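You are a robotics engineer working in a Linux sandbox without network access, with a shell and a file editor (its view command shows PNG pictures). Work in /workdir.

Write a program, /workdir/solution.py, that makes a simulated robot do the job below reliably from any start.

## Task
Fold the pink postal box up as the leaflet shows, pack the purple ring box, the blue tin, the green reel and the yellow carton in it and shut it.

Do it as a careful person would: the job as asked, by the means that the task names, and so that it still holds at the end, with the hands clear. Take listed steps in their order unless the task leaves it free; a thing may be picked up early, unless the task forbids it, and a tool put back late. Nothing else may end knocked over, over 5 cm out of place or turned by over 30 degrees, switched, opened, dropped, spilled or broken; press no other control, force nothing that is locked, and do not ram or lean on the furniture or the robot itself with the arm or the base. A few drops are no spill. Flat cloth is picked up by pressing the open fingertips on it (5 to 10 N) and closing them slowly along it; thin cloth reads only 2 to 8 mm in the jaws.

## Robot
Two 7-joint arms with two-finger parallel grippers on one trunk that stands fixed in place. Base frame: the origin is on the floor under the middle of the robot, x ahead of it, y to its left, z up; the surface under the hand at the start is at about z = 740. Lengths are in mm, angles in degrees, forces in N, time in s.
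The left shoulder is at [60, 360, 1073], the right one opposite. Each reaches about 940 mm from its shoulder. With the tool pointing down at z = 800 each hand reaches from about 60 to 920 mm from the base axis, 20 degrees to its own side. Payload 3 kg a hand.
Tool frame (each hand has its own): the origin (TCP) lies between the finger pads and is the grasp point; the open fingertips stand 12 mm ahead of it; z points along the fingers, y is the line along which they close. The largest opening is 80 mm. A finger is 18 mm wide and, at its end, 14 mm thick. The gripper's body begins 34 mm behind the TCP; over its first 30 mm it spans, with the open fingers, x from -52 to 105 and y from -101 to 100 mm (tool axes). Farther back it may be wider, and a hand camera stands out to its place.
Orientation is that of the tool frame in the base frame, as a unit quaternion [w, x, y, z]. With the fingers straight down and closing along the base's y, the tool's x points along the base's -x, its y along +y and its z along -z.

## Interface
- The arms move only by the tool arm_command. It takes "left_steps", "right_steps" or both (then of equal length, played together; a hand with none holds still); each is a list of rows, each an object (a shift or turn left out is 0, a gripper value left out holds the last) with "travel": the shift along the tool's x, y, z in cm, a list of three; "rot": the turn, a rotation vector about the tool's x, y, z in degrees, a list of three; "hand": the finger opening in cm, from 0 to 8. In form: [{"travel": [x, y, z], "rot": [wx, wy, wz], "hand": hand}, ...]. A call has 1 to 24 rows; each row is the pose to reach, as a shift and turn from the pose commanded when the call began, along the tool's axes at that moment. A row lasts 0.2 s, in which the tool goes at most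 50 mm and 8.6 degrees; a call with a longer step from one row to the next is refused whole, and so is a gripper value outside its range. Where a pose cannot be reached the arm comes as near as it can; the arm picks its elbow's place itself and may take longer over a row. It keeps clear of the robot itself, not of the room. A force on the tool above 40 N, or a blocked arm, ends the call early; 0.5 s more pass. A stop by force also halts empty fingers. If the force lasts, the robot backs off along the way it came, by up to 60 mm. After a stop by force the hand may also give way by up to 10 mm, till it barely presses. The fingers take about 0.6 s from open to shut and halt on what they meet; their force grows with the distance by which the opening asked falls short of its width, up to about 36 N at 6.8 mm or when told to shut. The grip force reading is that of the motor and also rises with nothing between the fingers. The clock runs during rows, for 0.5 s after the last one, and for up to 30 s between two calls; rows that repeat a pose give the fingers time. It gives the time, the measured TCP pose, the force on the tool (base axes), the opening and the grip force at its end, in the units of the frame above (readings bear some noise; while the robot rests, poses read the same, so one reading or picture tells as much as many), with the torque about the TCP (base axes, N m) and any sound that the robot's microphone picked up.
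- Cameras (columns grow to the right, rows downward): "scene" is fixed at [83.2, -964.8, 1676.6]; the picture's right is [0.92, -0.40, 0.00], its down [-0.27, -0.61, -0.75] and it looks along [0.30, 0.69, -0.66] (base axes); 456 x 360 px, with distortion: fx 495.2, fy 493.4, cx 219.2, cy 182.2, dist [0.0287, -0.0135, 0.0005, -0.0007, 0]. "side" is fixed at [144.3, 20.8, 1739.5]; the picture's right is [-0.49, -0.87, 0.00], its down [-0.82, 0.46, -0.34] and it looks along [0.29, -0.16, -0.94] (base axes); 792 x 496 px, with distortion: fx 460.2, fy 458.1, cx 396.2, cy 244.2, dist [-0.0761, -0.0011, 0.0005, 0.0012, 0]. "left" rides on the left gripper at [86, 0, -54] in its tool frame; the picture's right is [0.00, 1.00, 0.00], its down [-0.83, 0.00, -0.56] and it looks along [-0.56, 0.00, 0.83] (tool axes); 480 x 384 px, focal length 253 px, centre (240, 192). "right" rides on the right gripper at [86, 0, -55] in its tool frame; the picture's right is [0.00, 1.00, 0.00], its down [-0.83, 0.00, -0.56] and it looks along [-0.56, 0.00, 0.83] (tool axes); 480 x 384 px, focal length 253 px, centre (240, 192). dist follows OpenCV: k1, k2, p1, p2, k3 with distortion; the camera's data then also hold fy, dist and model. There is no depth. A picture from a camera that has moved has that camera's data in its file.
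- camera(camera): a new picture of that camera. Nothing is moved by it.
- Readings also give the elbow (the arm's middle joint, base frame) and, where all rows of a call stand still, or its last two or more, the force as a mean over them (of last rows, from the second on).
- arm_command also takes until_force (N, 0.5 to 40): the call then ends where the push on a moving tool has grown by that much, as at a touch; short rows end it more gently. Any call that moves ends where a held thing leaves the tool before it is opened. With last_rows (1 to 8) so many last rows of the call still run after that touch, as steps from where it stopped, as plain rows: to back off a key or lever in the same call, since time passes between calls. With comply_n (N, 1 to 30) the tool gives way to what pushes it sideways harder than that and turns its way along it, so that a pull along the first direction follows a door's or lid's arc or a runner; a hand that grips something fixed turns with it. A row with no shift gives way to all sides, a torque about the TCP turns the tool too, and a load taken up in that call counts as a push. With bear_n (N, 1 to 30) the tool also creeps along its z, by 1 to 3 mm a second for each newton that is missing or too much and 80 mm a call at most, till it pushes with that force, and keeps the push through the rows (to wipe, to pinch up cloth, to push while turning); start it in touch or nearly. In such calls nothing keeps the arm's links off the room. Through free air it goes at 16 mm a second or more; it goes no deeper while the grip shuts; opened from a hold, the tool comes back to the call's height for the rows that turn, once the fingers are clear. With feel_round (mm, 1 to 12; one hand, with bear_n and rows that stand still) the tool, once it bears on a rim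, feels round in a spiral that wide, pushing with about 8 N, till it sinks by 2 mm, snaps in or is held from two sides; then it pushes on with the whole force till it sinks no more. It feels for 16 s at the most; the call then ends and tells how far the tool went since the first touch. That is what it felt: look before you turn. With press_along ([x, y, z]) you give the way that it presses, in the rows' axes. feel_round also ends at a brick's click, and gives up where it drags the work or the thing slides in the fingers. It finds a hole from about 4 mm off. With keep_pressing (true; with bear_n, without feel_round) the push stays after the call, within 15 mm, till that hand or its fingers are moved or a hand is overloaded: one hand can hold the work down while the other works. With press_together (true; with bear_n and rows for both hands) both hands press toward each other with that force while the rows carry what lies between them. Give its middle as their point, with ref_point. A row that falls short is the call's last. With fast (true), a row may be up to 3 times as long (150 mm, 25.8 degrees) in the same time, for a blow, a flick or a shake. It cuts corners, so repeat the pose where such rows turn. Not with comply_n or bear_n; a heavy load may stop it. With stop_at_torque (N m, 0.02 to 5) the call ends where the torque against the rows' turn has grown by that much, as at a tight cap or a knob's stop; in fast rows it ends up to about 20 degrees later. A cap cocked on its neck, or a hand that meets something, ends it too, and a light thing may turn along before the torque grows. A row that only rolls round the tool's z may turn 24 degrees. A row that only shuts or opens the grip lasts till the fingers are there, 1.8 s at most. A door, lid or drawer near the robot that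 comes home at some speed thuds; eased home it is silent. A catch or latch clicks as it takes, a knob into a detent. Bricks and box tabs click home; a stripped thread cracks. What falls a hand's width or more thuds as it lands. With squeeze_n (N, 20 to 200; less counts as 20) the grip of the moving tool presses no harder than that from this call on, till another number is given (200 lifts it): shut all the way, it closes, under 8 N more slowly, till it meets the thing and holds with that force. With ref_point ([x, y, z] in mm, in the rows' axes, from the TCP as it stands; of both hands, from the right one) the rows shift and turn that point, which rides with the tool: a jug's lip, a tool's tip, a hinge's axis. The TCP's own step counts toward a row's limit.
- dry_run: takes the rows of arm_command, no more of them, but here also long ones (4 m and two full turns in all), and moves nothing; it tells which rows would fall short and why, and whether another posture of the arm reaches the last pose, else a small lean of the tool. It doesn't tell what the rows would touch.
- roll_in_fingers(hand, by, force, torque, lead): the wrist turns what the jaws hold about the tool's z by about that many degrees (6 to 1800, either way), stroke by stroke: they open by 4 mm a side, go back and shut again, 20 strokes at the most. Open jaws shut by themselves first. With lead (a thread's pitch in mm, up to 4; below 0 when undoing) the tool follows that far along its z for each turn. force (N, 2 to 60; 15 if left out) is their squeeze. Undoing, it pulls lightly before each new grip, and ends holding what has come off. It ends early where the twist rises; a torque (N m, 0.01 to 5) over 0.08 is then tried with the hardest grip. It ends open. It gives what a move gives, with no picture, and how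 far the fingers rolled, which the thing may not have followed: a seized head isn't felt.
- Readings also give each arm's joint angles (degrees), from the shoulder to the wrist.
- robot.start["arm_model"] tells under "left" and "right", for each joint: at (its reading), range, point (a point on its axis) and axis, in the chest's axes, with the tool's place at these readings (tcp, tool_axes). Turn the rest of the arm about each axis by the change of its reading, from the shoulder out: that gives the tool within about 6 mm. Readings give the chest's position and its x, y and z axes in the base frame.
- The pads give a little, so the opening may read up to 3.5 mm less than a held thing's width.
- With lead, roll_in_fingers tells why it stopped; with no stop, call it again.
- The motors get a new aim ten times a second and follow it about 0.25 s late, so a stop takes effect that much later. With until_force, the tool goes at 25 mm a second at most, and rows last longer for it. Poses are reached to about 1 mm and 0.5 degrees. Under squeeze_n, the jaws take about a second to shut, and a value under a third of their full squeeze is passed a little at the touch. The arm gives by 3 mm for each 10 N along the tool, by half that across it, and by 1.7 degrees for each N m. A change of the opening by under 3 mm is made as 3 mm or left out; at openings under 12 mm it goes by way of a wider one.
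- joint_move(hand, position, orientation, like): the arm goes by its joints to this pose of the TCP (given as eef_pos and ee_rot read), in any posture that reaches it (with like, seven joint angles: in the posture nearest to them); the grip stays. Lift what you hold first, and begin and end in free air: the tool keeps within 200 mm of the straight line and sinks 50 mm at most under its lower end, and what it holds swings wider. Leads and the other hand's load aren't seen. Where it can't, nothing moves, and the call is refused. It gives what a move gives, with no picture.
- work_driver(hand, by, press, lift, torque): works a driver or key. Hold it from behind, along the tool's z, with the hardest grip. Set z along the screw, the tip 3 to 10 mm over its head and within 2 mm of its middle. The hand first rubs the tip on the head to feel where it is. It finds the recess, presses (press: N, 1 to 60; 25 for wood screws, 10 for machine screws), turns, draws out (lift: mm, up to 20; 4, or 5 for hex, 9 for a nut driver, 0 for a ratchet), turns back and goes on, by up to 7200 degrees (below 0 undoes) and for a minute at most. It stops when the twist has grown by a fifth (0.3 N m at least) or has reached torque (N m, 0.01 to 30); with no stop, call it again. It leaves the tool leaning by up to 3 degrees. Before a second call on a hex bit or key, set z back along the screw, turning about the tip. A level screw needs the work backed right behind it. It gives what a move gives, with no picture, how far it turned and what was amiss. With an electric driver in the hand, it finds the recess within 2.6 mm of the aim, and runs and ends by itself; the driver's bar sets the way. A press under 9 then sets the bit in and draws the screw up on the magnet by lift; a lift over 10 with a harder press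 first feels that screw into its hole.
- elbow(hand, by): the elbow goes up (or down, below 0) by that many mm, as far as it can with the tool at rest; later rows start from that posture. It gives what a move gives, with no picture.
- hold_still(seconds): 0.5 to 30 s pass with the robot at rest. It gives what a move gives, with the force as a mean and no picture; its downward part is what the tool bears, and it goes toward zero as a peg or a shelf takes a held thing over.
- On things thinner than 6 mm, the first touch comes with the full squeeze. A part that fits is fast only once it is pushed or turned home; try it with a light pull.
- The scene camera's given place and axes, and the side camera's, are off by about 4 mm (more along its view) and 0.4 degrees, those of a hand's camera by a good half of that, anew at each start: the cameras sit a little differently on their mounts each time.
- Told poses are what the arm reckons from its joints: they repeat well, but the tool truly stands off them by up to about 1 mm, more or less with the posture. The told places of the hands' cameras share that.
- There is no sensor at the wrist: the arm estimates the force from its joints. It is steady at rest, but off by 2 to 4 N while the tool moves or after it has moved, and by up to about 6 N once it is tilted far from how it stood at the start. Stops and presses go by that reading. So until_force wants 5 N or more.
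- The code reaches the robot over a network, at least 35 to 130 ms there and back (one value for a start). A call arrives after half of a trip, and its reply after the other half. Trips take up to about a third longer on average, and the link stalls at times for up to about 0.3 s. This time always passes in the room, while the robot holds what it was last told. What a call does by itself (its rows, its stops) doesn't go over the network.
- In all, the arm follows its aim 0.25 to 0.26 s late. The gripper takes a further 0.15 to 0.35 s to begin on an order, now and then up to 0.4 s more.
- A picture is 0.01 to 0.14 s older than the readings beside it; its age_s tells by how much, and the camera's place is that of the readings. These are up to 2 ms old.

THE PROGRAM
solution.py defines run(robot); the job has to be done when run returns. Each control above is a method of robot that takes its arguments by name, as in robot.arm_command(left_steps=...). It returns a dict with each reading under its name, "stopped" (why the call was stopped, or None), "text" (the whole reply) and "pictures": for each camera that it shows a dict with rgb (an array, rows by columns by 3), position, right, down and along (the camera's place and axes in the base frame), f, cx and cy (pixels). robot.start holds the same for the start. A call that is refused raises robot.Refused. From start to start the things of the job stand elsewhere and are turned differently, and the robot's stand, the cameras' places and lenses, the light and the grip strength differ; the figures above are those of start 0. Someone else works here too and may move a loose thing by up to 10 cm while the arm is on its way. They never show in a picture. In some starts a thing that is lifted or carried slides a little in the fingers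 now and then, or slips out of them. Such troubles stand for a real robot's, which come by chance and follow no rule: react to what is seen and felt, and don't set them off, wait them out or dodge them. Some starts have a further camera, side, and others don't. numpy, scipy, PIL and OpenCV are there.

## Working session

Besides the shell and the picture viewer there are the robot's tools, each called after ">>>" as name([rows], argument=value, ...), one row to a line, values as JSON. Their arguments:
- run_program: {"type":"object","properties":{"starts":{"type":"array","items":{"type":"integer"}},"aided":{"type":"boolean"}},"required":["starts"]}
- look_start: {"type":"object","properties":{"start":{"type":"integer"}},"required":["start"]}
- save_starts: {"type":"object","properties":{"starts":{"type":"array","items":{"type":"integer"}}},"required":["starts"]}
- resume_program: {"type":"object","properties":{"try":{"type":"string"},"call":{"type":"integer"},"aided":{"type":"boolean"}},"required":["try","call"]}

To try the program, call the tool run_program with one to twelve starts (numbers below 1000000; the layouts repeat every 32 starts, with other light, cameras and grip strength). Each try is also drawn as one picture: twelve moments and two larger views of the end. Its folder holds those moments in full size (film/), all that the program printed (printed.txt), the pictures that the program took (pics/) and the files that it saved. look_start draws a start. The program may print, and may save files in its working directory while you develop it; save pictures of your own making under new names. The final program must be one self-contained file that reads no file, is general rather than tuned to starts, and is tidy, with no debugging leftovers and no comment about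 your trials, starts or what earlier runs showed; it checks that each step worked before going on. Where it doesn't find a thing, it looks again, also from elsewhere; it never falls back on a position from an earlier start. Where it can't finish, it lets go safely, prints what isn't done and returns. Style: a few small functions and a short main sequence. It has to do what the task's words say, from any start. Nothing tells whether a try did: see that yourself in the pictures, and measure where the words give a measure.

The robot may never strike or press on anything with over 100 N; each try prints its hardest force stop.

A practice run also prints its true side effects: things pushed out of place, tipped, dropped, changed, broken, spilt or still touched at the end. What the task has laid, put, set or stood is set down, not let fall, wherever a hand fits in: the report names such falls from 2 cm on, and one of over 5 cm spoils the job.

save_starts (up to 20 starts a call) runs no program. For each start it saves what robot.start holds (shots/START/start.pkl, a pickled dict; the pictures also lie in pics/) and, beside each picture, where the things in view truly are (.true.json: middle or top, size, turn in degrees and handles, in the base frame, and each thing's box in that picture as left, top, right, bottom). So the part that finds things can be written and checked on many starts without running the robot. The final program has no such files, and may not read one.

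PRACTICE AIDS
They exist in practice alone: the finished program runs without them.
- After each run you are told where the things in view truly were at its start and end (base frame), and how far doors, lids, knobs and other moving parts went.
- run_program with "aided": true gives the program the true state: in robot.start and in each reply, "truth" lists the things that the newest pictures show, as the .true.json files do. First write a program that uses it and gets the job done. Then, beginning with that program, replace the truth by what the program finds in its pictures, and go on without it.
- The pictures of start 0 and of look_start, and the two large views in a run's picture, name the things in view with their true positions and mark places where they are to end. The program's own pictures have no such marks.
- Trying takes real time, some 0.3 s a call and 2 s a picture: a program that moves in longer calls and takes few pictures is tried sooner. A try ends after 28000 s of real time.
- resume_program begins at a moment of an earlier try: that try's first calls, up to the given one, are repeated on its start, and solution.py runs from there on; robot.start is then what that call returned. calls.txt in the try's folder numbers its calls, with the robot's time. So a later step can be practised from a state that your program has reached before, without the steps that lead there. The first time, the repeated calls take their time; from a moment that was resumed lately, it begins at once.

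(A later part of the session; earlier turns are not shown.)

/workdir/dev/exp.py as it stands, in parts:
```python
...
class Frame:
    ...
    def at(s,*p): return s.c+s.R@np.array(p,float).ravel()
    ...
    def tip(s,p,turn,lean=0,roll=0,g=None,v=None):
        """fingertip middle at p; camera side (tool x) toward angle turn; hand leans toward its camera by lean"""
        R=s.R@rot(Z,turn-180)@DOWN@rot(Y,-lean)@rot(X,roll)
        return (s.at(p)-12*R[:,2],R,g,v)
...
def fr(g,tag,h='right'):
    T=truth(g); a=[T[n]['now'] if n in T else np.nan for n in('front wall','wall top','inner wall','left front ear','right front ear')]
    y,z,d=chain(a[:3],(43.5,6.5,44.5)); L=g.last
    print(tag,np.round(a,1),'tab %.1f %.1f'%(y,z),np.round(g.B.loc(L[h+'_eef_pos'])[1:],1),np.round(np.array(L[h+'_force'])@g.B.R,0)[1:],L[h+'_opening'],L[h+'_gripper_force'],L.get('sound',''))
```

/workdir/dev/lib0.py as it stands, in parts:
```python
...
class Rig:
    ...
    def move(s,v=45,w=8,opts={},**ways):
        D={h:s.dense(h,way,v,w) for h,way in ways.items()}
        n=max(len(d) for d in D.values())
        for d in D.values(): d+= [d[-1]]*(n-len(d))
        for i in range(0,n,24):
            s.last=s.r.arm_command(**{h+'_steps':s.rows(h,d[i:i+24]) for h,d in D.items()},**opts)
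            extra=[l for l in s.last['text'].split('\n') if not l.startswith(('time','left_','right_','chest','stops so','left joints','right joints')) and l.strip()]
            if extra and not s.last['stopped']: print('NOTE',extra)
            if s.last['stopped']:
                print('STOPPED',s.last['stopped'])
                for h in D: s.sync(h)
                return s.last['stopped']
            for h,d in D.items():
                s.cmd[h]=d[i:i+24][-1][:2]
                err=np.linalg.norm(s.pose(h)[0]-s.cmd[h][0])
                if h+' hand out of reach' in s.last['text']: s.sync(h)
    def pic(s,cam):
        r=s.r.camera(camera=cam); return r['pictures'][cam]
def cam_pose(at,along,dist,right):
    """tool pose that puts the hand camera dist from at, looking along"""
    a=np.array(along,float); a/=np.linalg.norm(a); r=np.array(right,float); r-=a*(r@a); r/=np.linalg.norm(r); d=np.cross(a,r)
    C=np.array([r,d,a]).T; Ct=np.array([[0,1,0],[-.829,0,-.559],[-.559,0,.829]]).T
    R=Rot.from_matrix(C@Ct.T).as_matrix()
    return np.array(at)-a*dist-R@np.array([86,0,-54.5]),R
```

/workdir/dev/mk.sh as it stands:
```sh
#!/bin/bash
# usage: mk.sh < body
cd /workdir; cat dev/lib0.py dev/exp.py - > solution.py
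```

View /workdir/pics/m.png

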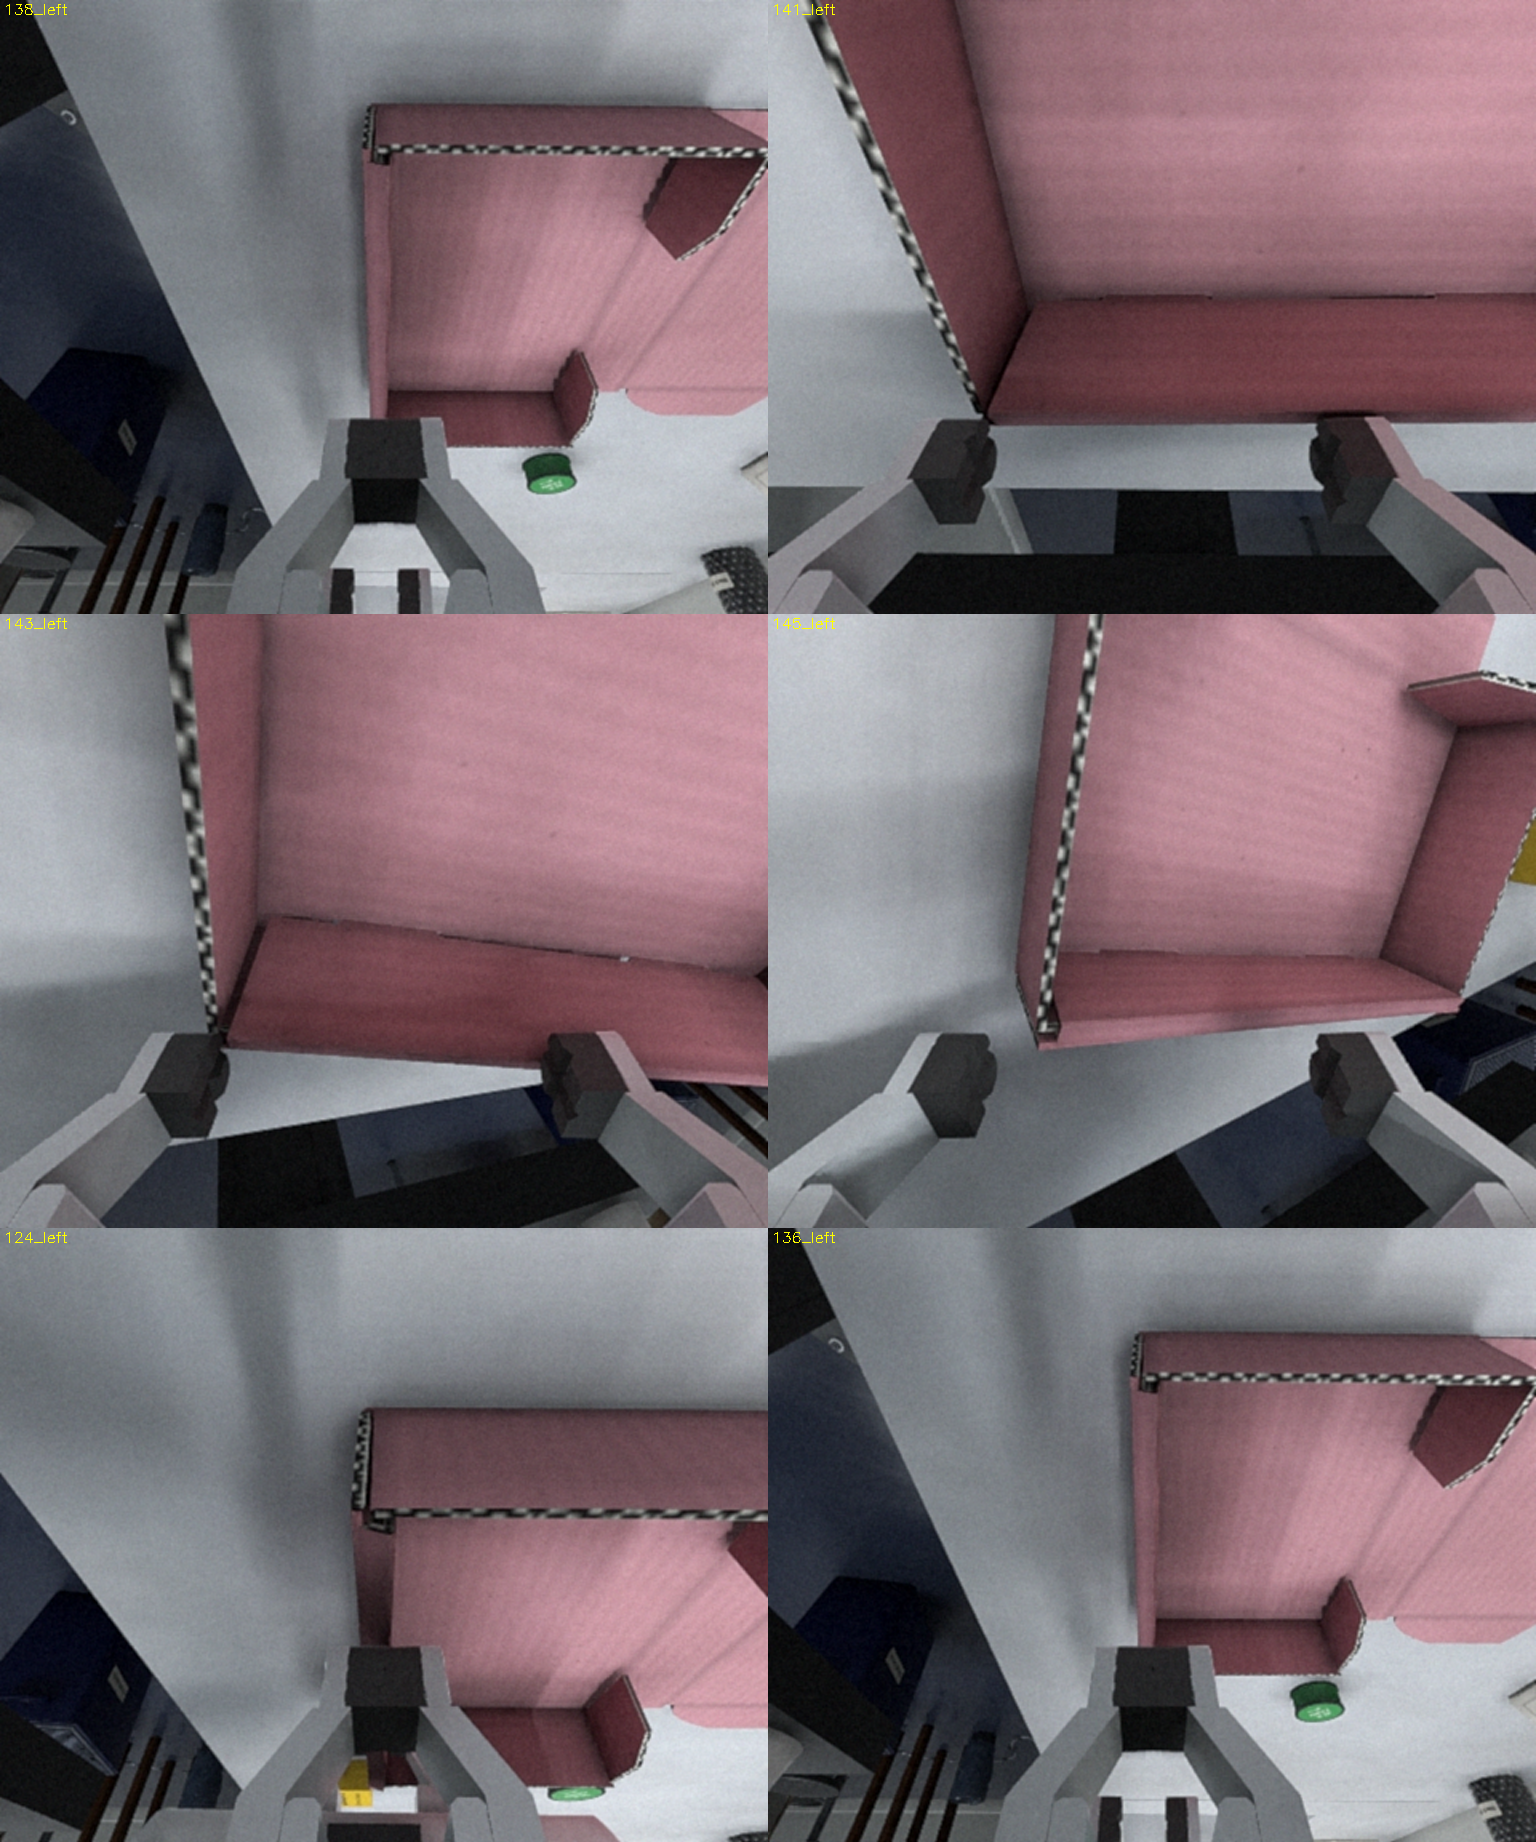

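```bash
cd /workdir; python3 - <<'E'
s=open('/workdir/dev/lib0.py').read()
s=s.replace("if extra and not s.last['stopped']: print('NOTE',extra)","extra=[l for l in extra if not l.startswith('stopped')]\n            if extra: print('NOTE',extra)")
open('/workdir/dev/lib0.py','w').write(s)
E
dev/mk.sh <<'E'
def run(robot):
    g=Rig(robot); B=g.B=Frame((585,-23,740),-88); fr(g,'0')
    def go(z,w,y=-63.25,n=4):
        g.move(right=[B.tip((56,y,z),0,g=w,v=4)]*n); fr(g,'%s %s'%(z,w))
    go(18,12); go(18,12); go(6,12); go(6,9); go(6,0); go(3,0); go(6,15); go(24,15); go(24,0); go(18,0); go(24,15)
    print(g.last['text'][-600:])
E
```

```text
(no output)
```

>>> resume_program(try="runs/023_start22", call=86, aided=true)

```text
start 22: the program ran to its end; ended at 213 s after 11 calls; force stops 1, the hardest at 44 N; side effects: postal left side is still touched; picture: runs/026_start22/film.png
truly, at the start (base frame, mm): pink postal box middle [580.0, -26.0, 741.0], turned -88.0 degrees; purple ring box middle [626.0, 265.0, 755.0], turned -69.0 degrees; pink postal box inside top [581.0, -26.0, 743.0], turned -88.0 degrees; blue tin middle [763.0, 136.0, 751.0], turned -147.0 degrees; green reel middle [684.0, -227.0, 750.0], turned -128.0 degrees; yellow carton middle [505.0, -239.0, 751.0], turned 91.0 degrees; pink postal box right front ear middle [494.0, -147.0, 741.0], turned to -0.0 degrees (shut 90.0, open 0.0); pink postal box right side middle [584.0, -144.0, 741.0], turned to 0.0 degrees (shut 90.0, open 0.0); pink postal box left back ear middle [662.0, 96.0, 741.0], turned to 0.0 degrees (shut 90.0, open 0.0); pink postal box left side middle [575.0, 92.0, 741.0], turned to 0.0 degrees (shut 90.0, open 0.0); pink postal box left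 lid wing middle [749.0, 89.0, 741.0], turned to 0.0 degrees (shut 90.0, open 0.0); pink postal box right back ear middle [672.0, -140.0, 741.0], turned to 0.0 degrees (shut 90.0, open 0.0); pink postal box left front ear middle [485.0, 88.0, 741.0], turned to -0.0 degrees (shut 90.0, open 0.0); pink postal box front wall middle [491.0, -29.0, 741.0], turned to -0.0 degrees (shut 90.0, open 0.0); pink postal box wall top middle [467.0, -30.0, 741.0], turned to -0.0 degrees (shut 90.0, open 0.0); pink postal box inner wall middle [442.0, -31.0, 741.0], turned to 0.0 degrees (shut 90.0, open 0.0)
truly, at the end (base frame, mm): pink postal box middle [585.0, -22.0, 742.0], turned -88.0 degrees; purple ring box middle [626.0, 265.0, 755.0], turned -69.0 degrees; pink postal box inside top [587.0, -22.0, 743.0], turned -88.0 degrees; blue tin middle [763.0, 136.0, 751.0], turned -147.0 degrees; green reel middle [684.0, -227.0, 750.0], turned -128.0 degrees; yellow carton middle [505.0, -239.0, 751.0], turned 91.0 degrees; pink postal box right front ear middle [525.0, -95.0, 764.0], turned to 89.5 degrees (shut 90.0, open 0.0); pink postal box left side middle [582.0, 74.0, 763.0], turned to 89.9 degrees (shut 90.0, open 0.0); pink postal box left back ear middle [646.0, 52.0, 763.0], turned to 90.0 degrees (shut 90.0, open 0.0); pink postal box wall top middle [522.0, -25.0, 785.0], turned to 76.7 degrees (shut 90.0, open 0.0); pink postal box inner wall middle [526.0, -25.0, 765.0], turned to 102.1 degrees (shut 90.0, open 0.0); pink postal box front wall middle [519.0, -25.0, 763.0], turned to 89.5 degrees (shut 90.0, open 0.0); pink postal box right side middle [589.0, -119.0, 763.0], turned to 88.4 degrees (shut 90.0, open 0.0); pink postal box left front ear middle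 [519.0, 45.0, 763.0], turned to 89.6 degrees (shut 90.0, open 0.0); pink postal box back wall middle [673.0, -19.0, 741.0], turned to 0.0 degrees (shut 90.0, open 0.0); pink postal box right back ear middle [652.0, -93.0, 764.0], turned to 88.8 degrees (shut 90.0, open 0.0)
truly, parts that move: pink postal box right front ear turns from 90 (shut) to 0 (open) degrees: -0 at the start, -0 to 105.8 on the way, 89.5 at the end; pink postal box right side turns from 90 (shut) to 0 (open) degrees: 0 at the start, 0 to 91.9 on the way, 88.4 at the end; pink postal box left back ear turns from 90 (shut) to 0 (open) degrees: 0 at the start, 0 to 90 on the way, 90 at the end; pink postal box left side turns from 90 (shut) to 0 (open) degrees: 0 at the start, 0 to 90.1 on the way, 89.9 at the end; pink postal box left lid wing turns from 90 (shut) to 0 (open) degrees: 0 at the start, 0 to 0 on the way, 0 at the end; pink postal box right back ear turns from 90 (shut) to 0 (open) degrees: 0 at the start, 0 to 88.9 on the way, 88.8 at the end; pink postal box left front ear turns from 90 (shut) to 0 (open) degrees: -0 at the start, -0 to 92.4 on the way, 89.6 at the end; pink postal box front wall turns from 90 (shut) to 0 (open) degrees: -0 at the start, -0 to 90.7 on the way, 89.5 at the end
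0 [90.2 77.9 87.3 89.7 90.5] tab -48.8 3.3 [-62.1  29.7] [-2. 22.] 15.8 31.4 
18 12 [90.6 76.3 89.4 90.  90.8] tab -49.2 3.2 [-61.9  29.6] [-1. 20.] 16.0 26.2 
18 12 [90.6 75.6 90.7 90.  90.8] tab -49.6 3.2 [-62.   29.5] [-1. 17.] 15.6 24.5 
STOPPED stopped in row 4 (right hand): the force on the tool passed its limit at 44 N (the readings are from after the stop); the commanded pose is now the measured one
6 12 [89.8 72.4 98.  89.6 90.5] tab -52.9 3.1 [-62.2  28.8] [-2. -0.] 13.8 16.7 
STOPPED stopped in row 5 (right hand): the held thing left the tool; the commanded pose is now the measured one
6 9 [ 90.   70.7 109.5  89.6  89.6] tab -60.5 2.6 [-62.3  28.2] [-2. -1.] 9.2 41.8 
6 0 [ 90.3  70.6 109.5  89.7  89.7] tab -60.4 2.6 [-62.   28.2] [-7. 22.] 9.2 41.6 
3 0 [ 90.5  70.6 109.5  89.9  89.9] tab -60.4 2.6 [-61.8  28.1] [-10.  29.] 9.2 41.8 
6 15 [ 89.5  75.  103.7  89.6  89.6] tab -59.2 2.3 [-62.4  18.2] [-1. -1.] 15.1 0.0 
24 15 [ 89.5  76.1 102.6  89.6  89.6] tab -59.2 2.1 [-62.8  35.9] [-2. -1.] 15.1 0.1 
24 0 [ 89.7  76.7 103.7  89.6  89.6] tab -60.5 2.0 [-62.9  35.9] [-3. -2.] 9.4 41.8 
18 0 [ 90.2  76.2 104.1  89.7  89.8] tab -60.4 2.0 [-62.5  35.8] [-6. 12.] 9.4 41.8 
24 15 [ 89.5  76.6 102.1  89.6  89.5] tab -59.2 2.1 [-62.5  35.5] [-2. -2.] 15.5 0.0 
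.7, -34.4, 36.4, -129.2]
left_elbow: [336.9, 323.9, 1242.0]
right_eef_pos: [524.5, -81.3, 775.5]
right_ee_rot: [0.001, 0.717, -0.697, -0.001]
right_force: [-2.1, 0.0, -1.8]
right_mean force: [-2.18, 0.04, -1.82]
right_wrist_torque: [-0.15, -0.26, 0.0]
right_opening: 15.5
right_gripper_force: 0.0
right_joint angles: [21.4, 30.5, 8.4, 127.0, -10.5, 23.3, -53.4]
right_elbow: [270.0, -265.0, 1304.0]
right joints allow a turn about the tool's z of: [210.0, -190.0]
chest position: [-0.2, 0.1, 1073.0]
chest axes: [[1.0, 0.0, 0.0], [0.0, 1.0, 0.0], [0.0, 0.0, 1.0]]
stops so far: 1, the hardest at 44 N
```

```bash
cd /workdir; ls; ls dev runs | head -80
```

```text
dev
pics
runs
shots
solution.py
start0
summ.py
dev:
cam.py
exp.py
last.sh
lib0.py
mk.sh
mont.py

runs:
003_start22
004_start22
005_start0
006_start22
007_start22
008_start22
009_start22
010_start22
011_start22
012_start22
013_start22
014_start22
015_start22
016_start22
017_start22
018_start22
019_start22
020_start22
021_start22
022_start22
023_start22
024_start22
025_start22
026_start22
```

```bash
cd /workdir; cat dev/lib0.py; cat dev/exp.py; cat dev/mk.sh; sed -n '/^def run/,$p' solution.py
```

```text
import numpy as np, cv2, json
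from scipy.spatial.transform import Rotation as Rot, Slerp

def quat_R(q): return Rot.from_quat([q[1],q[2],q[3],q[0]]).as_matrix()
def R_quat(R):
    q=Rot.from_matrix(R).as_quat(); return [float(q[3]),float(q[0]),float(q[1]),float(q[2])]
def rot(axis,deg):
    a=np.array(axis,float); return Rot.from_rotvec(a/np.linalg.norm(a)*np.radians(deg)).as_matrix()
DOWN=np.diag([-1.,1.,-1.])
X,Y,Z=np.eye(3)

class Rig:
    def __init__(s,robot):
        s.r=robot; s.last=robot.start; s.n=0
        s.cmd={h:s.pose(h) for h in('left','right')}
    def pose(s,h):
        return np.array(s.last[h+'_eef_pos'],float),quat_R(s.last[h+'_ee_rot'])
    def sync(s,h): s.cmd[h]=s.pose(h)
    def dense(s,h,way,v0,w):
        p0,R0=s.cmd[h]; out=[]
        for wp in way:
            p,R=np.array(wp[0],float),wp[1]; g=wp[2] if len(wp)>2 else None; v=wp[3] if len(wp)>3 and wp[3] else v0
            rv=Rot.from_matrix(R0.T@R).as_rotvec()
            n=max(1,int(np.ceil(max(np.linalg.norm(p-p0)/v,np.degrees(np.linalg.norm(rv))/w)-1e-6)))
            for i in range(1,n+1):
                out.append((p0+(p-p0)*i/n,R0@Rot.from_rotvec(rv*i/n).as_matrix(),g))
            p0,R0=p,R
        return out
    def rows(s,h,poses):
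        p0,R0=s.cmd[h]; rows=[]
        for p,R,g in poses:
            row={'travel':((p-p0)@R0/10).tolist(),'rot':np.degrees(Rot.from_matrix(R0.T@R).as_rotvec()).tolist()}
            if g is not None: row['hand']=g/10
            rows.append(row)
        return rows
    def move(s,v=45,w=8,opts={},**ways):
        D={h:s.dense(h,way,v,w) for h,way in ways.items()}
        n=max(len(d) for d in D.values())
        for d in D.values(): d+= [d[-1]]*(n-len(d))
        for i in range(0,n,24):
            s.last=s.r.arm_command(**{h+'_steps':s.rows(h,d[i:i+24]) for h,d in D.items()},**opts)
            extra=[l for l in s.last['text'].split('\n') if not l.startswith(('time','left_','right_','chest','stops so','left joints','right joints')) and l.strip()]
            extra=[l for l in extra if not l.startswith('stopped')]
            if extra: print('NOTE',extra)
            if s.last['stopped']:
                print('STOPPED',s.last['stopped'])
                for h in D: s.sync(h)
                return s.last['stopped']
            for h,d in D.items():
                s.cmd[h]=d[i:i+24][-1][:2]
                err=np.linalg.norm(s.pose(h)[0]-s.cmd[h][0])
                if h+' hand out of reach' in s.last['text']: s.sync(h)
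    def pic(s,cam):
        r=s.r.camera(camera=cam); return r['pictures'][cam]
def cam_pose(at,along,dist,right):
    """tool pose that puts the hand camera dist from at, looking along"""
    a=np.array(along,float); a/=np.linalg.norm(a); r=np.array(right,float); r-=a*(r@a); r/=np.linalg.norm(r); d=np.cross(a,r)
    C=np.array([r,d,a]).T; Ct=np.array([[0,1,0],[-.829,0,-.559],[-.559,0,.829]]).T
    R=Rot.from_matrix(C@Ct.T).as_matrix()
    return np.array(at)-a*dist-R@np.array([86,0,-54.5]),R
np.set_printoptions(suppress=True,linewidth=200)
def truth(g):
    return {t['name'].replace('pink postal box','').strip() or 'box':t for t in (g.last.get('truth') or [])}
def show(g,tag,cam=None):
    if cam:
        r=g.r.camera(camera=cam); g.last={**g.last,'truth':r.get('truth')}
    T=truth(g); L=g.last
    ab=lambda n:''.join(w[0] for w in n.split()) if ' ' in n else n
    print(tag,'t=%.1f'%L['time'],{ab(n):round(t['now']) for n,t in T.items() if 'now' in t and abs(t['now'])>.6},T.get('box',{}).get('centre'),T.get('box',{}).get('yaw'),T.get('box',{}).get('tilt'),
      'L',np.round(g.B.loc(L['left_eef_pos']),1),np.round(np.array(L['left_force'])@g.B.R,1),'R',np.round(g.B.loc(L['right_eef_pos']),1),np.round(np.array(L['right_force'])@g.B.R,1), [l for l in L['text'].split('\n') if 'sound' in l or 'heard' in l])
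class Frame:
    def __init__(s,c,yaw): s.c=np.array(c,float); s.R=rot(Z,yaw); s.yaw=yaw
    def at(s,*p): return s.c+s.R@np.array(p,float).ravel()
    def loc(s,p): return (np.array(p)-s.c)@s.R
    def tip(s,p,turn,lean=0,roll=0,g=None,v=None):
        """fingertip middle at p; camera side (tool x) toward angle turn; hand leans toward its camera by lean"""
        R=s.R@rot(Z,turn-180)@DOWN@rot(Y,-lean)@rot(X,roll)
        return (s.at(p)-12*R[:,2],R,g,v)
def ang(g,n): 
    t=truth(g).get(n); return t and t['now']
def pt(B,p,R,off,g=None,v=None):
    """tool pose with tool point off at box point p"""
    return (B.at(p)-R@np.array(off,float),R,g,v)
import time
HAND={-1:'left',1:'right'}
def reframe(g):
    T=truth(g); P=[];Q=[]
    for n,q in (('box',(0,0)),('left side',(-96.5,0)),('right side',(96.5,0)),('front wall',(0,-66.5)),('back wall',(0,66.5))):
        if n in T: P.append(T[n].get('pivot',T[n]['centre'])[:2]); Q.append(q)
    P=np.array(P);Q=np.array(Q); p=P-P.mean(0); q=Q-Q.mean(0)
    yaw=np.degrees(np.arctan2((q[:,0]*p[:,1]-q[:,1]*p[:,0]).sum(),(p*q).sum())) if len(P)>2 else T['box']['yaw']
    c=P.mean(0)-rot(Z,yaw)[:2,:2]@Q.mean(0)
    g.B=Frame([c[0],c[1],740],yaw); return g.B
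def wait(g,s): g.last=g.r.hold_still(seconds=s)
def ori(B,turn,lean=0,roll=0): return B.tip((0,0,0),turn,lean,roll)[1]
def OUT(s): return 90-90*s
def lift_side(g,s):
    B=reframe(g); me,other=HAND[s],HAND[-s]
    H=lambda z,v=None:B.tip((-s*40,0,z),OUT(-s),25,g=80,v=v)
    off=(0,14*s,12); R=ori(B,270,0,3*s)
    g.move(**{me:[pt(B,(s*146,0,90),R,off,0)],other:[H(90)]})
    g.move(**{me:[pt(B,(s*146,0,20),R,off),pt(B,(s*146,0,5),R,off,v=8),pt(B,(s*146,0,-1),R,off,v=2)],other:[H(25),H(10,8),H(-4,3)]})
    way=[pt(B,(s*133.5,0,-1),R,off,v=3)]
    for a in range(5,46,5):
        t=np.radians(a); way.append(pt(B,(s*(96.5+37*np.cos(t)),0,40*np.sin(t)),ori(B,270,0,s*(3+min(15,max(0,a-12)))),off,v=2))
    g.move(**{me:way}); show(g,'lifted')
    g.move(**{me:[pt(B,(s*150,0,28),way[-1][1],off,v=8),pt(B,(s*150,0,90),R,off)]})
    g.move(**{other:[H(90)]}); show(g,'off')
def squeeze_sides(g,top=134):
    B=reframe(g)
    def P(s,a,v=6):
        t=np.radians(a)
        if a<=90: p=(96.5+43*np.cos(t)+1.5*np.sin(t),0,min(43*np.sin(t)-6,30))
        else: p=(96.5+30*np.cos(t)+1.5*np.sin(t),0,1.5+30*np.sin(t)-1.5*np.cos(t))
        return pt(B,(s*p[0],0,p[2]),ori(B,OUT(s)),(-9,0,12),0,v)
    return P
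def hull(open_=0):
    """corners of the two fingers in the tool frame"""
    return np.array([(x,sy*(open_/2+y),z) for x in(-9,9) for sy in(-1,1) for y,z in((14,12),(14+34*.268,-22))])
def ear_pose(B,sx,sy,e,side=82,extra=0,up=0,v=6,lean=15):
    s,t=np.radians(side),np.radians(e)
    h=np.array([sx*np.cos(s),0,np.sin(s)]); m=np.array([sx*np.sin(s),0,-np.cos(s)]); y=np.array([0,sy,0.])
    d=y*np.cos(t)-m*np.sin(t); n=m*np.cos(t)+y*np.sin(t)
    R=ori(B,OUT(sx),np.interp(e,(60,110),(lean,0)),-sx*sy*np.interp(e,(0,30,60,110),(4,12,12,0)))
    Rl=B.R.T@R
    p=np.array([sx*96.5,sy*63.5,1.5])+d*np.interp(e,(90,155),(36,29))+h*10
    sup=max(-(hull()-[0,0,12])@Rl.T@n)
    p=p+n*(1.5+sup+extra)+[0,0,up]
    return pt(B,p,R,(0,0,12),0,v)
def fold_ears(g,sx,hx=72,top=157,hold=4):
    B=reframe(g); me,other=HAND[sx],HAND[-sx]
    H=lambda z,v=None:B.tip((-sx*hx,0,z),OUT(-sx),0,g=50,v=v)
    g.move(**{other:[H(90)],me:[ear_pose(B,sx,-1,0,extra=10,up=80,v=45)]})
    g.move(**{other:[H(15,20),H(6,5),H(-4,2)]})
    for sy in(-1,1):
        P=lambda e,**k:ear_pose(B,sx,sy,e,**k)
        g.move(**{me:[P(0,extra=10,up=70,v=45),P(0,extra=10,v=20)]+[P(a,v=9) for a in np.linspace(0,top,14)]}); show(g,'ear')
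        wait(g,hold)
        g.move(**{me:[P(e,v=14) for e in np.linspace(top,80,5)]+[P(80,extra=3,up=60,v=30)]})
    g.move(**{other:[H(90,20)]}); show(g,'ears done')
def dry(g,**ways):
    r=g.r.dry_run(**{h+'_steps':g.rows(h,[w[:3] for w in way]) for h,way in ways.items()}); print('DRY',r['text'][:700])
def chain(angles,lengths,y0=-66.5,s=-1):
    y,z,d=y0,1.5,0
    for a,l in zip(angles,lengths):
        d+=a; y+=s*l*np.cos(np.radians(d)); z+=l*np.sin(np.radians(d))
    return y,z,d
def about(wp,c,axis,deg,g=None,v=None):
    Q=rot(axis,deg); return (c+Q@(wp[0]-c),Q@wp[1],g,v)
def front_way(B,x=56,w=44):
    off=(0,-(w/2+14),12); R=ori(B,0); way=[]
    for a,t in ((14,1),(22,3),(32,6),(45,11),(60,19),(75,23),(90,27),(90,35),(90,45)):
        d=a+2*t
        y,z,_=chain((a,t,t),(43.5,6.5,np.interp(d,(105,150,180),(44.5,44.5,54))))
        back=np.radians(max(d,105)); n=np.radians(d)
        y+=14*np.cos(back)-1.5*np.sin(n); z-=14*np.sin(back)+1.5*np.cos(n)
        way.append(pt(B,(x,y,z),R,off,w,6))
    return way
def fr(g,tag,h='right'):
    T=truth(g); a=[T[n]['now'] if n in T else np.nan for n in('front wall','wall top','inner wall','left front ear','right front ear')]
    y,z,d=chain(a[:3],(43.5,6.5,44.5)); L=g.last
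    print(tag,np.round(a,1),'tab %.1f %.1f'%(y,z),np.round(g.B.loc(L[h+'_eef_pos'])[1:],1),np.round(np.array(L[h+'_force'])@g.B.R,0)[1:],L[h+'_opening'],L[h+'_gripper_force'],L.get('sound',''))
#!/bin/bash
# usage: mk.sh < body
cd /workdir; cat dev/lib0.py dev/exp.py - > solution.py
def run(robot):
    g=Rig(robot); B=g.B=Frame((585,-23,740),-88); fr(g,'0')
    def go(z,w,y=-63.25,n=4):
        g.move(right=[B.tip((56,y,z),0,g=w,v=4)]*n); fr(g,'%s %s'%(z,w))
    go(18,12); go(18,12); go(6,12); go(6,9); go(6,0); go(3,0); go(6,15); go(24,15); go(24,0); go(18,0); go(24,15)
    print(g.last['text'][-600:])
```

```bash
cd /workdir; tail -8 runs/026_start22/calls.txt | cut -c1-300; cat runs/026_start22/printed.txt | tail -20 | cut -c1-250; ls pics runs/026_start22; cat shots/22/pics/000_side.true.json | head -c 3000
```

```text
90 200.8 s arm_command
91 202.6 s arm_command
92 204.1 s arm_command
93 205.5 s arm_command
94 207.8 s arm_command
95 209.6 s arm_command
96 211.2 s arm_command
97 212.9 s arm_command
6 15 [ 89.5  75.  103.7  89.6  89.6] tab -59.2 2.3 [-62.4  18.2] [-1. -1.] 15.1 0.0 
24 15 [ 89.5  76.1 102.6  89.6  89.6] tab -59.2 2.1 [-62.8  35.9] [-2. -1.] 15.1 0.1 
24 0 [ 89.7  76.7 103.7  89.6  89.6] tab -60.5 2.0 [-62.9  35.9] [-3. -2.] 9.4 41.8 
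18 0 [ 90.2  76.2 104.1  89.7  89.8] tab -60.4 2.0 [-62.5  35.8] [-6. 12.] 9.4 41.8 
24 15 [ 89.5  76.6 102.1  89.6  89.5] tab -59.2 2.1 [-62.5  35.5] [-2. -2.] 15.5 0.0 
.7, -34.4, 36.4, -129.2]
left_elbow: [336.9, 323.9, 1242.0]
right_eef_pos: [524.5, -81.3, 775.5]
right_ee_rot: [0.001, 0.717, -0.697, -0.001]
right_force: [-2.1, 0.0, -1.8]
right_mean force: [-2.18, 0.04, -1.82]
right_wrist_torque: [-0.15, -0.26, 0.0]
right_opening: 15.5
right_gripper_force: 0.0
right_joint angles: [21.4, 30.5, 8.4, 127.0, -10.5, 23.3, -53.4]
right_elbow: [270.0, -265.0, 1304.0]
right joints allow a turn about the tool's z of: [210.0, -190.0]
chest position: [-0.2, 0.1, 1073.0]
chest axes: [[1.0, 0.0, 0.0], [0.0, 1.0, 0.0], [0.0, 0.0, 1.0]]
stops so far: 1, the hardest at 44 N
pics:
m.png
scenes.png
scenes2.png

runs/026_start22:
calls.txt
film
film.png
printed.txt
solution.py
{"time_s": 0.0, "things": [{"name": "pink postal box", "centre": [580.0, -26.0, 741.0], "size": [193.0, 133.0, 3.0], "yaw": -88.0, "tilt": 0, "foot_top_z": [740.0, 743.0], "box": [383, 199, 477, 269]}, {"name": "purple ring box", "centre": [626.0, 265.0, 755.0], "size": [42.0, 42.0, 30.0], "yaw": -69.0, "tilt": 0, "foot_top_z": [740.0, 770.0], "box": [302, 175, 323, 197]}, {"name": "pink postal box inside", "top": [581.0, -26.0, 743.0], "size": [166.0, 96.0], "yaw": -88.0}, {"name": "blue tin", "centre": [763.0, 136.0, 751.0], "size": [45.0, 45.0, 23.0], "yaw": -147.0, "tilt": 0, "foot_top_z": [740.0, 763.0], "box": [371, 133, 390, 154]}, {"name": "green reel", "centre": [684.0, -227.0, 750.0], "size": [44.0, 44.0, 20.0], "yaw": -128.0, "tilt": 0, "foot_top_z": [740.0, 760.0], "box": [515, 199, 536, 218]}, {"name": "yellow carton", "centre": [505.0, -239.0, 751.0], "size": [50.0, 36.0, 22.0], "yaw": 91.0, "tilt":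 0, "foot_top_z": [740.0, 762.0], "box": [504, 275, 530, 295]}, {"name": "pink postal box right front ear", "centre": [494.0, -147.0, 741.0], "handles": [[473.0, -144.0, 741.0]], "moves": "turns", "axis": [-0.04, 1.0, 0.0], "pivot": [521.0, -147.0, 741.0], "now": -0.0, "shut_open": [90.0, 0.0], "box": [465, 268, 486, 294]}, {"name": "pink postal box right side", "centre": [584.0, -144.0, 741.0], "moves": "turns", "axis": [-1.0, -0.04, 0.0], "pivot": [584.0, -122.0, 741.0], "now": 0.0, "shut_open": [90.0, 0.0], "box": [468, 214, 494, 272]}, {"name": "pink postal box left back ear", "centre": [662.0, 96.0, 741.0], "handles": [[681.0, 88.0, 741.0]], "moves": "turns", "axis": [0.04, -1.0, 0.0], "pivot": [638.0, 95.0, 741.0], "now": 0.0, "shut_open": [90.0, 0.0], "box": [377, 177, 397, 199]}, {"name": "pink postal box left side", "centre": [575.0, 92.0, 741.0], "moves": "turns", "axis": [1.0, 0.04, 0.0], "pivot": [576.0, 71.0, 741.0], "now": 0.0, "shut_open": [90.0, 0.0], "box": [366, 196, 394, 252]}, {"name": "pink postal box left lid wing", "centre": [749.0, 89.0, 741.0], "handles": [[758.0, 101.0, 741.0]], "moves": "turns", "axis": [1.0, 0.04, 0.0], "pivot": [747.0, 73.0, 741.0], "now": 0.0, "shut_open": [90.0, 0.0], "box": [389, 136, 409, 178]}, {"name": "pink postal box right back ear", "centre": [672.0, -140.0, 741.0], "handles": [[690.0, -135.0, 741.0]], "moves": "turns", "axis": [0.04, -1.0, 0.0], "pivot": [648.0, -142.0, 741.0], "now": 0.0, "shut_open": [90.0, 0.0], "box": [478, 194, 496, 218]}, {"name": "pink postal box left front ear", "centre": [485.0, 88.0, 741.0], "handles": [[464.0, 79.0, 741.0]], "moves": "turns", "axis": [-0.04, 1.0, 0.0], "pivot": [512.0, 90.0, 741.0], "now": -0.0, "shut_open": [90.0, 0.0], "box": [363, 249, 382, 276]}, {"name": "pink postal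 box front wall", "centre": [491.0, -29.0, 741.0], "moves": "turns", "axis": [-0.04, 1.0, 0.0], "pivot": [513.0, -28.0, 741.0], "now": -0.0, "shut_open": [90.0, 0.0], "box": [380, 254, 468, 288]}, {"name": "pink postal box wall top", "centre": [467.0, -30.0, 741.0], "moves
```

View /workdir/runs/026_start22/film.png

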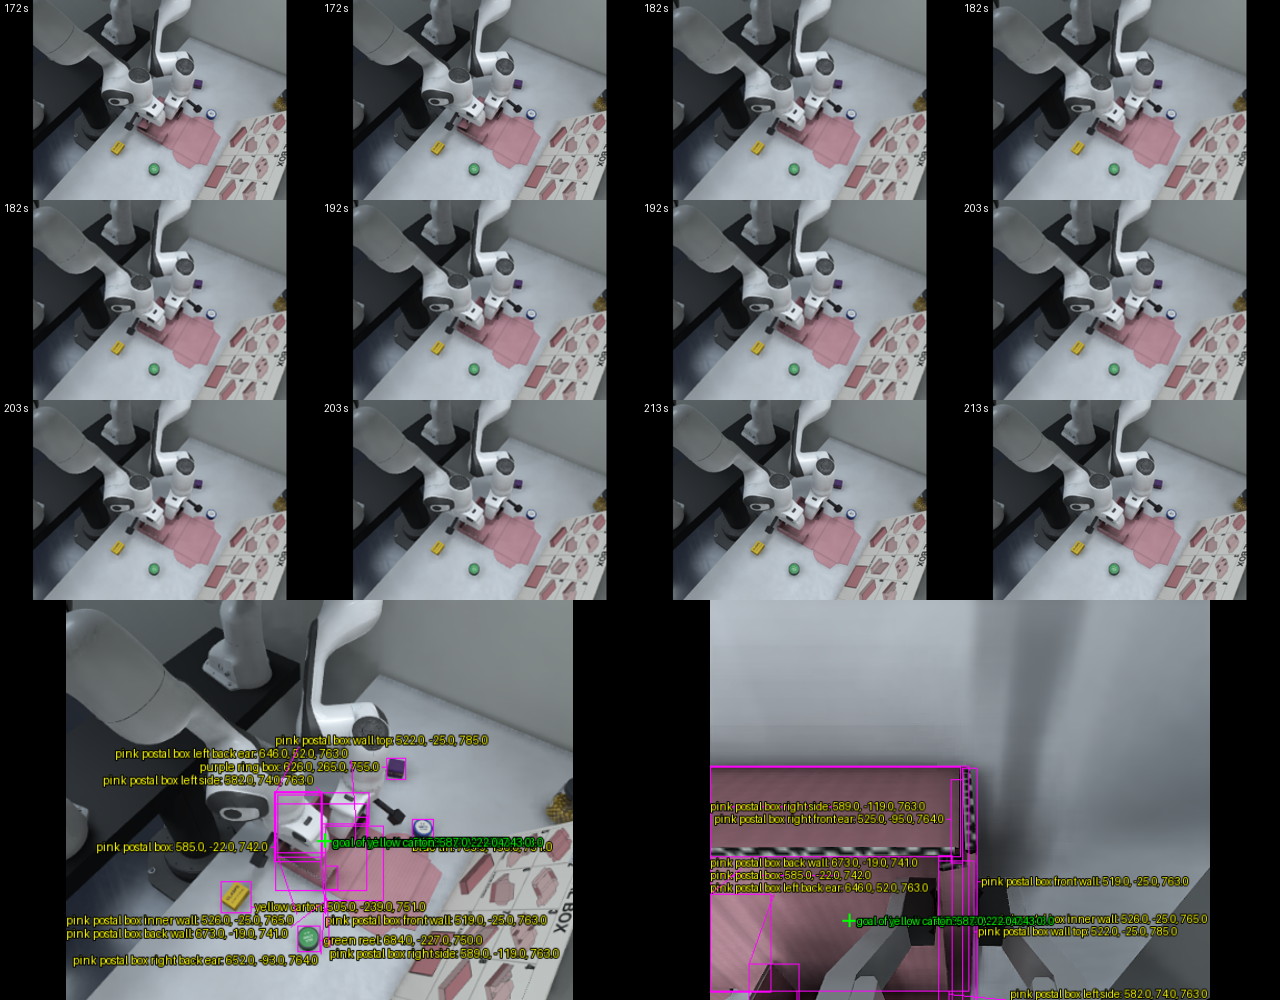

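```bash
cd /workdir; dev/mk.sh <<'E'
def run(robot):
    g=Rig(robot); B=g.B=Frame((585,-23,740),-88); fr(g,'0')
    g.move(right=[B.tip((56,-63,60),0,g=15,v=6)]); fr(g,'up')
    g.move(right=[B.tip((56,-63,60),0,g=0,v=6)]*4); fr(g,'shut')
    for y in (-61,):
        g.move(right=[B.tip((56,y,50),0,g=0,v=4)])
        for z in (47,45,43,41,39,37):
            g.move(right=[B.tip((56,y,z),0,g=0,v=2)]*2); fr(g,'%s %s'%(y,z))
        g.move(right=[B.tip((56,y,55),0,g=0,v=4)]); fr(g,'off')
    g.move(right=[B.tip((0,-61,55),0,g=0,v=20)])
    print(g.last['text'][-300:])
    g.move(right=[B.tip((56,-61,120),0,g=0,v=20)])
    g.move(right=[cam_pose(B.at(40,-60,10),B.R@np.array([-.2,-.8,-.6]),170,B.R@np.array([1,0,0]))]); g.pic('right')
E
```

```text
(no output)
```

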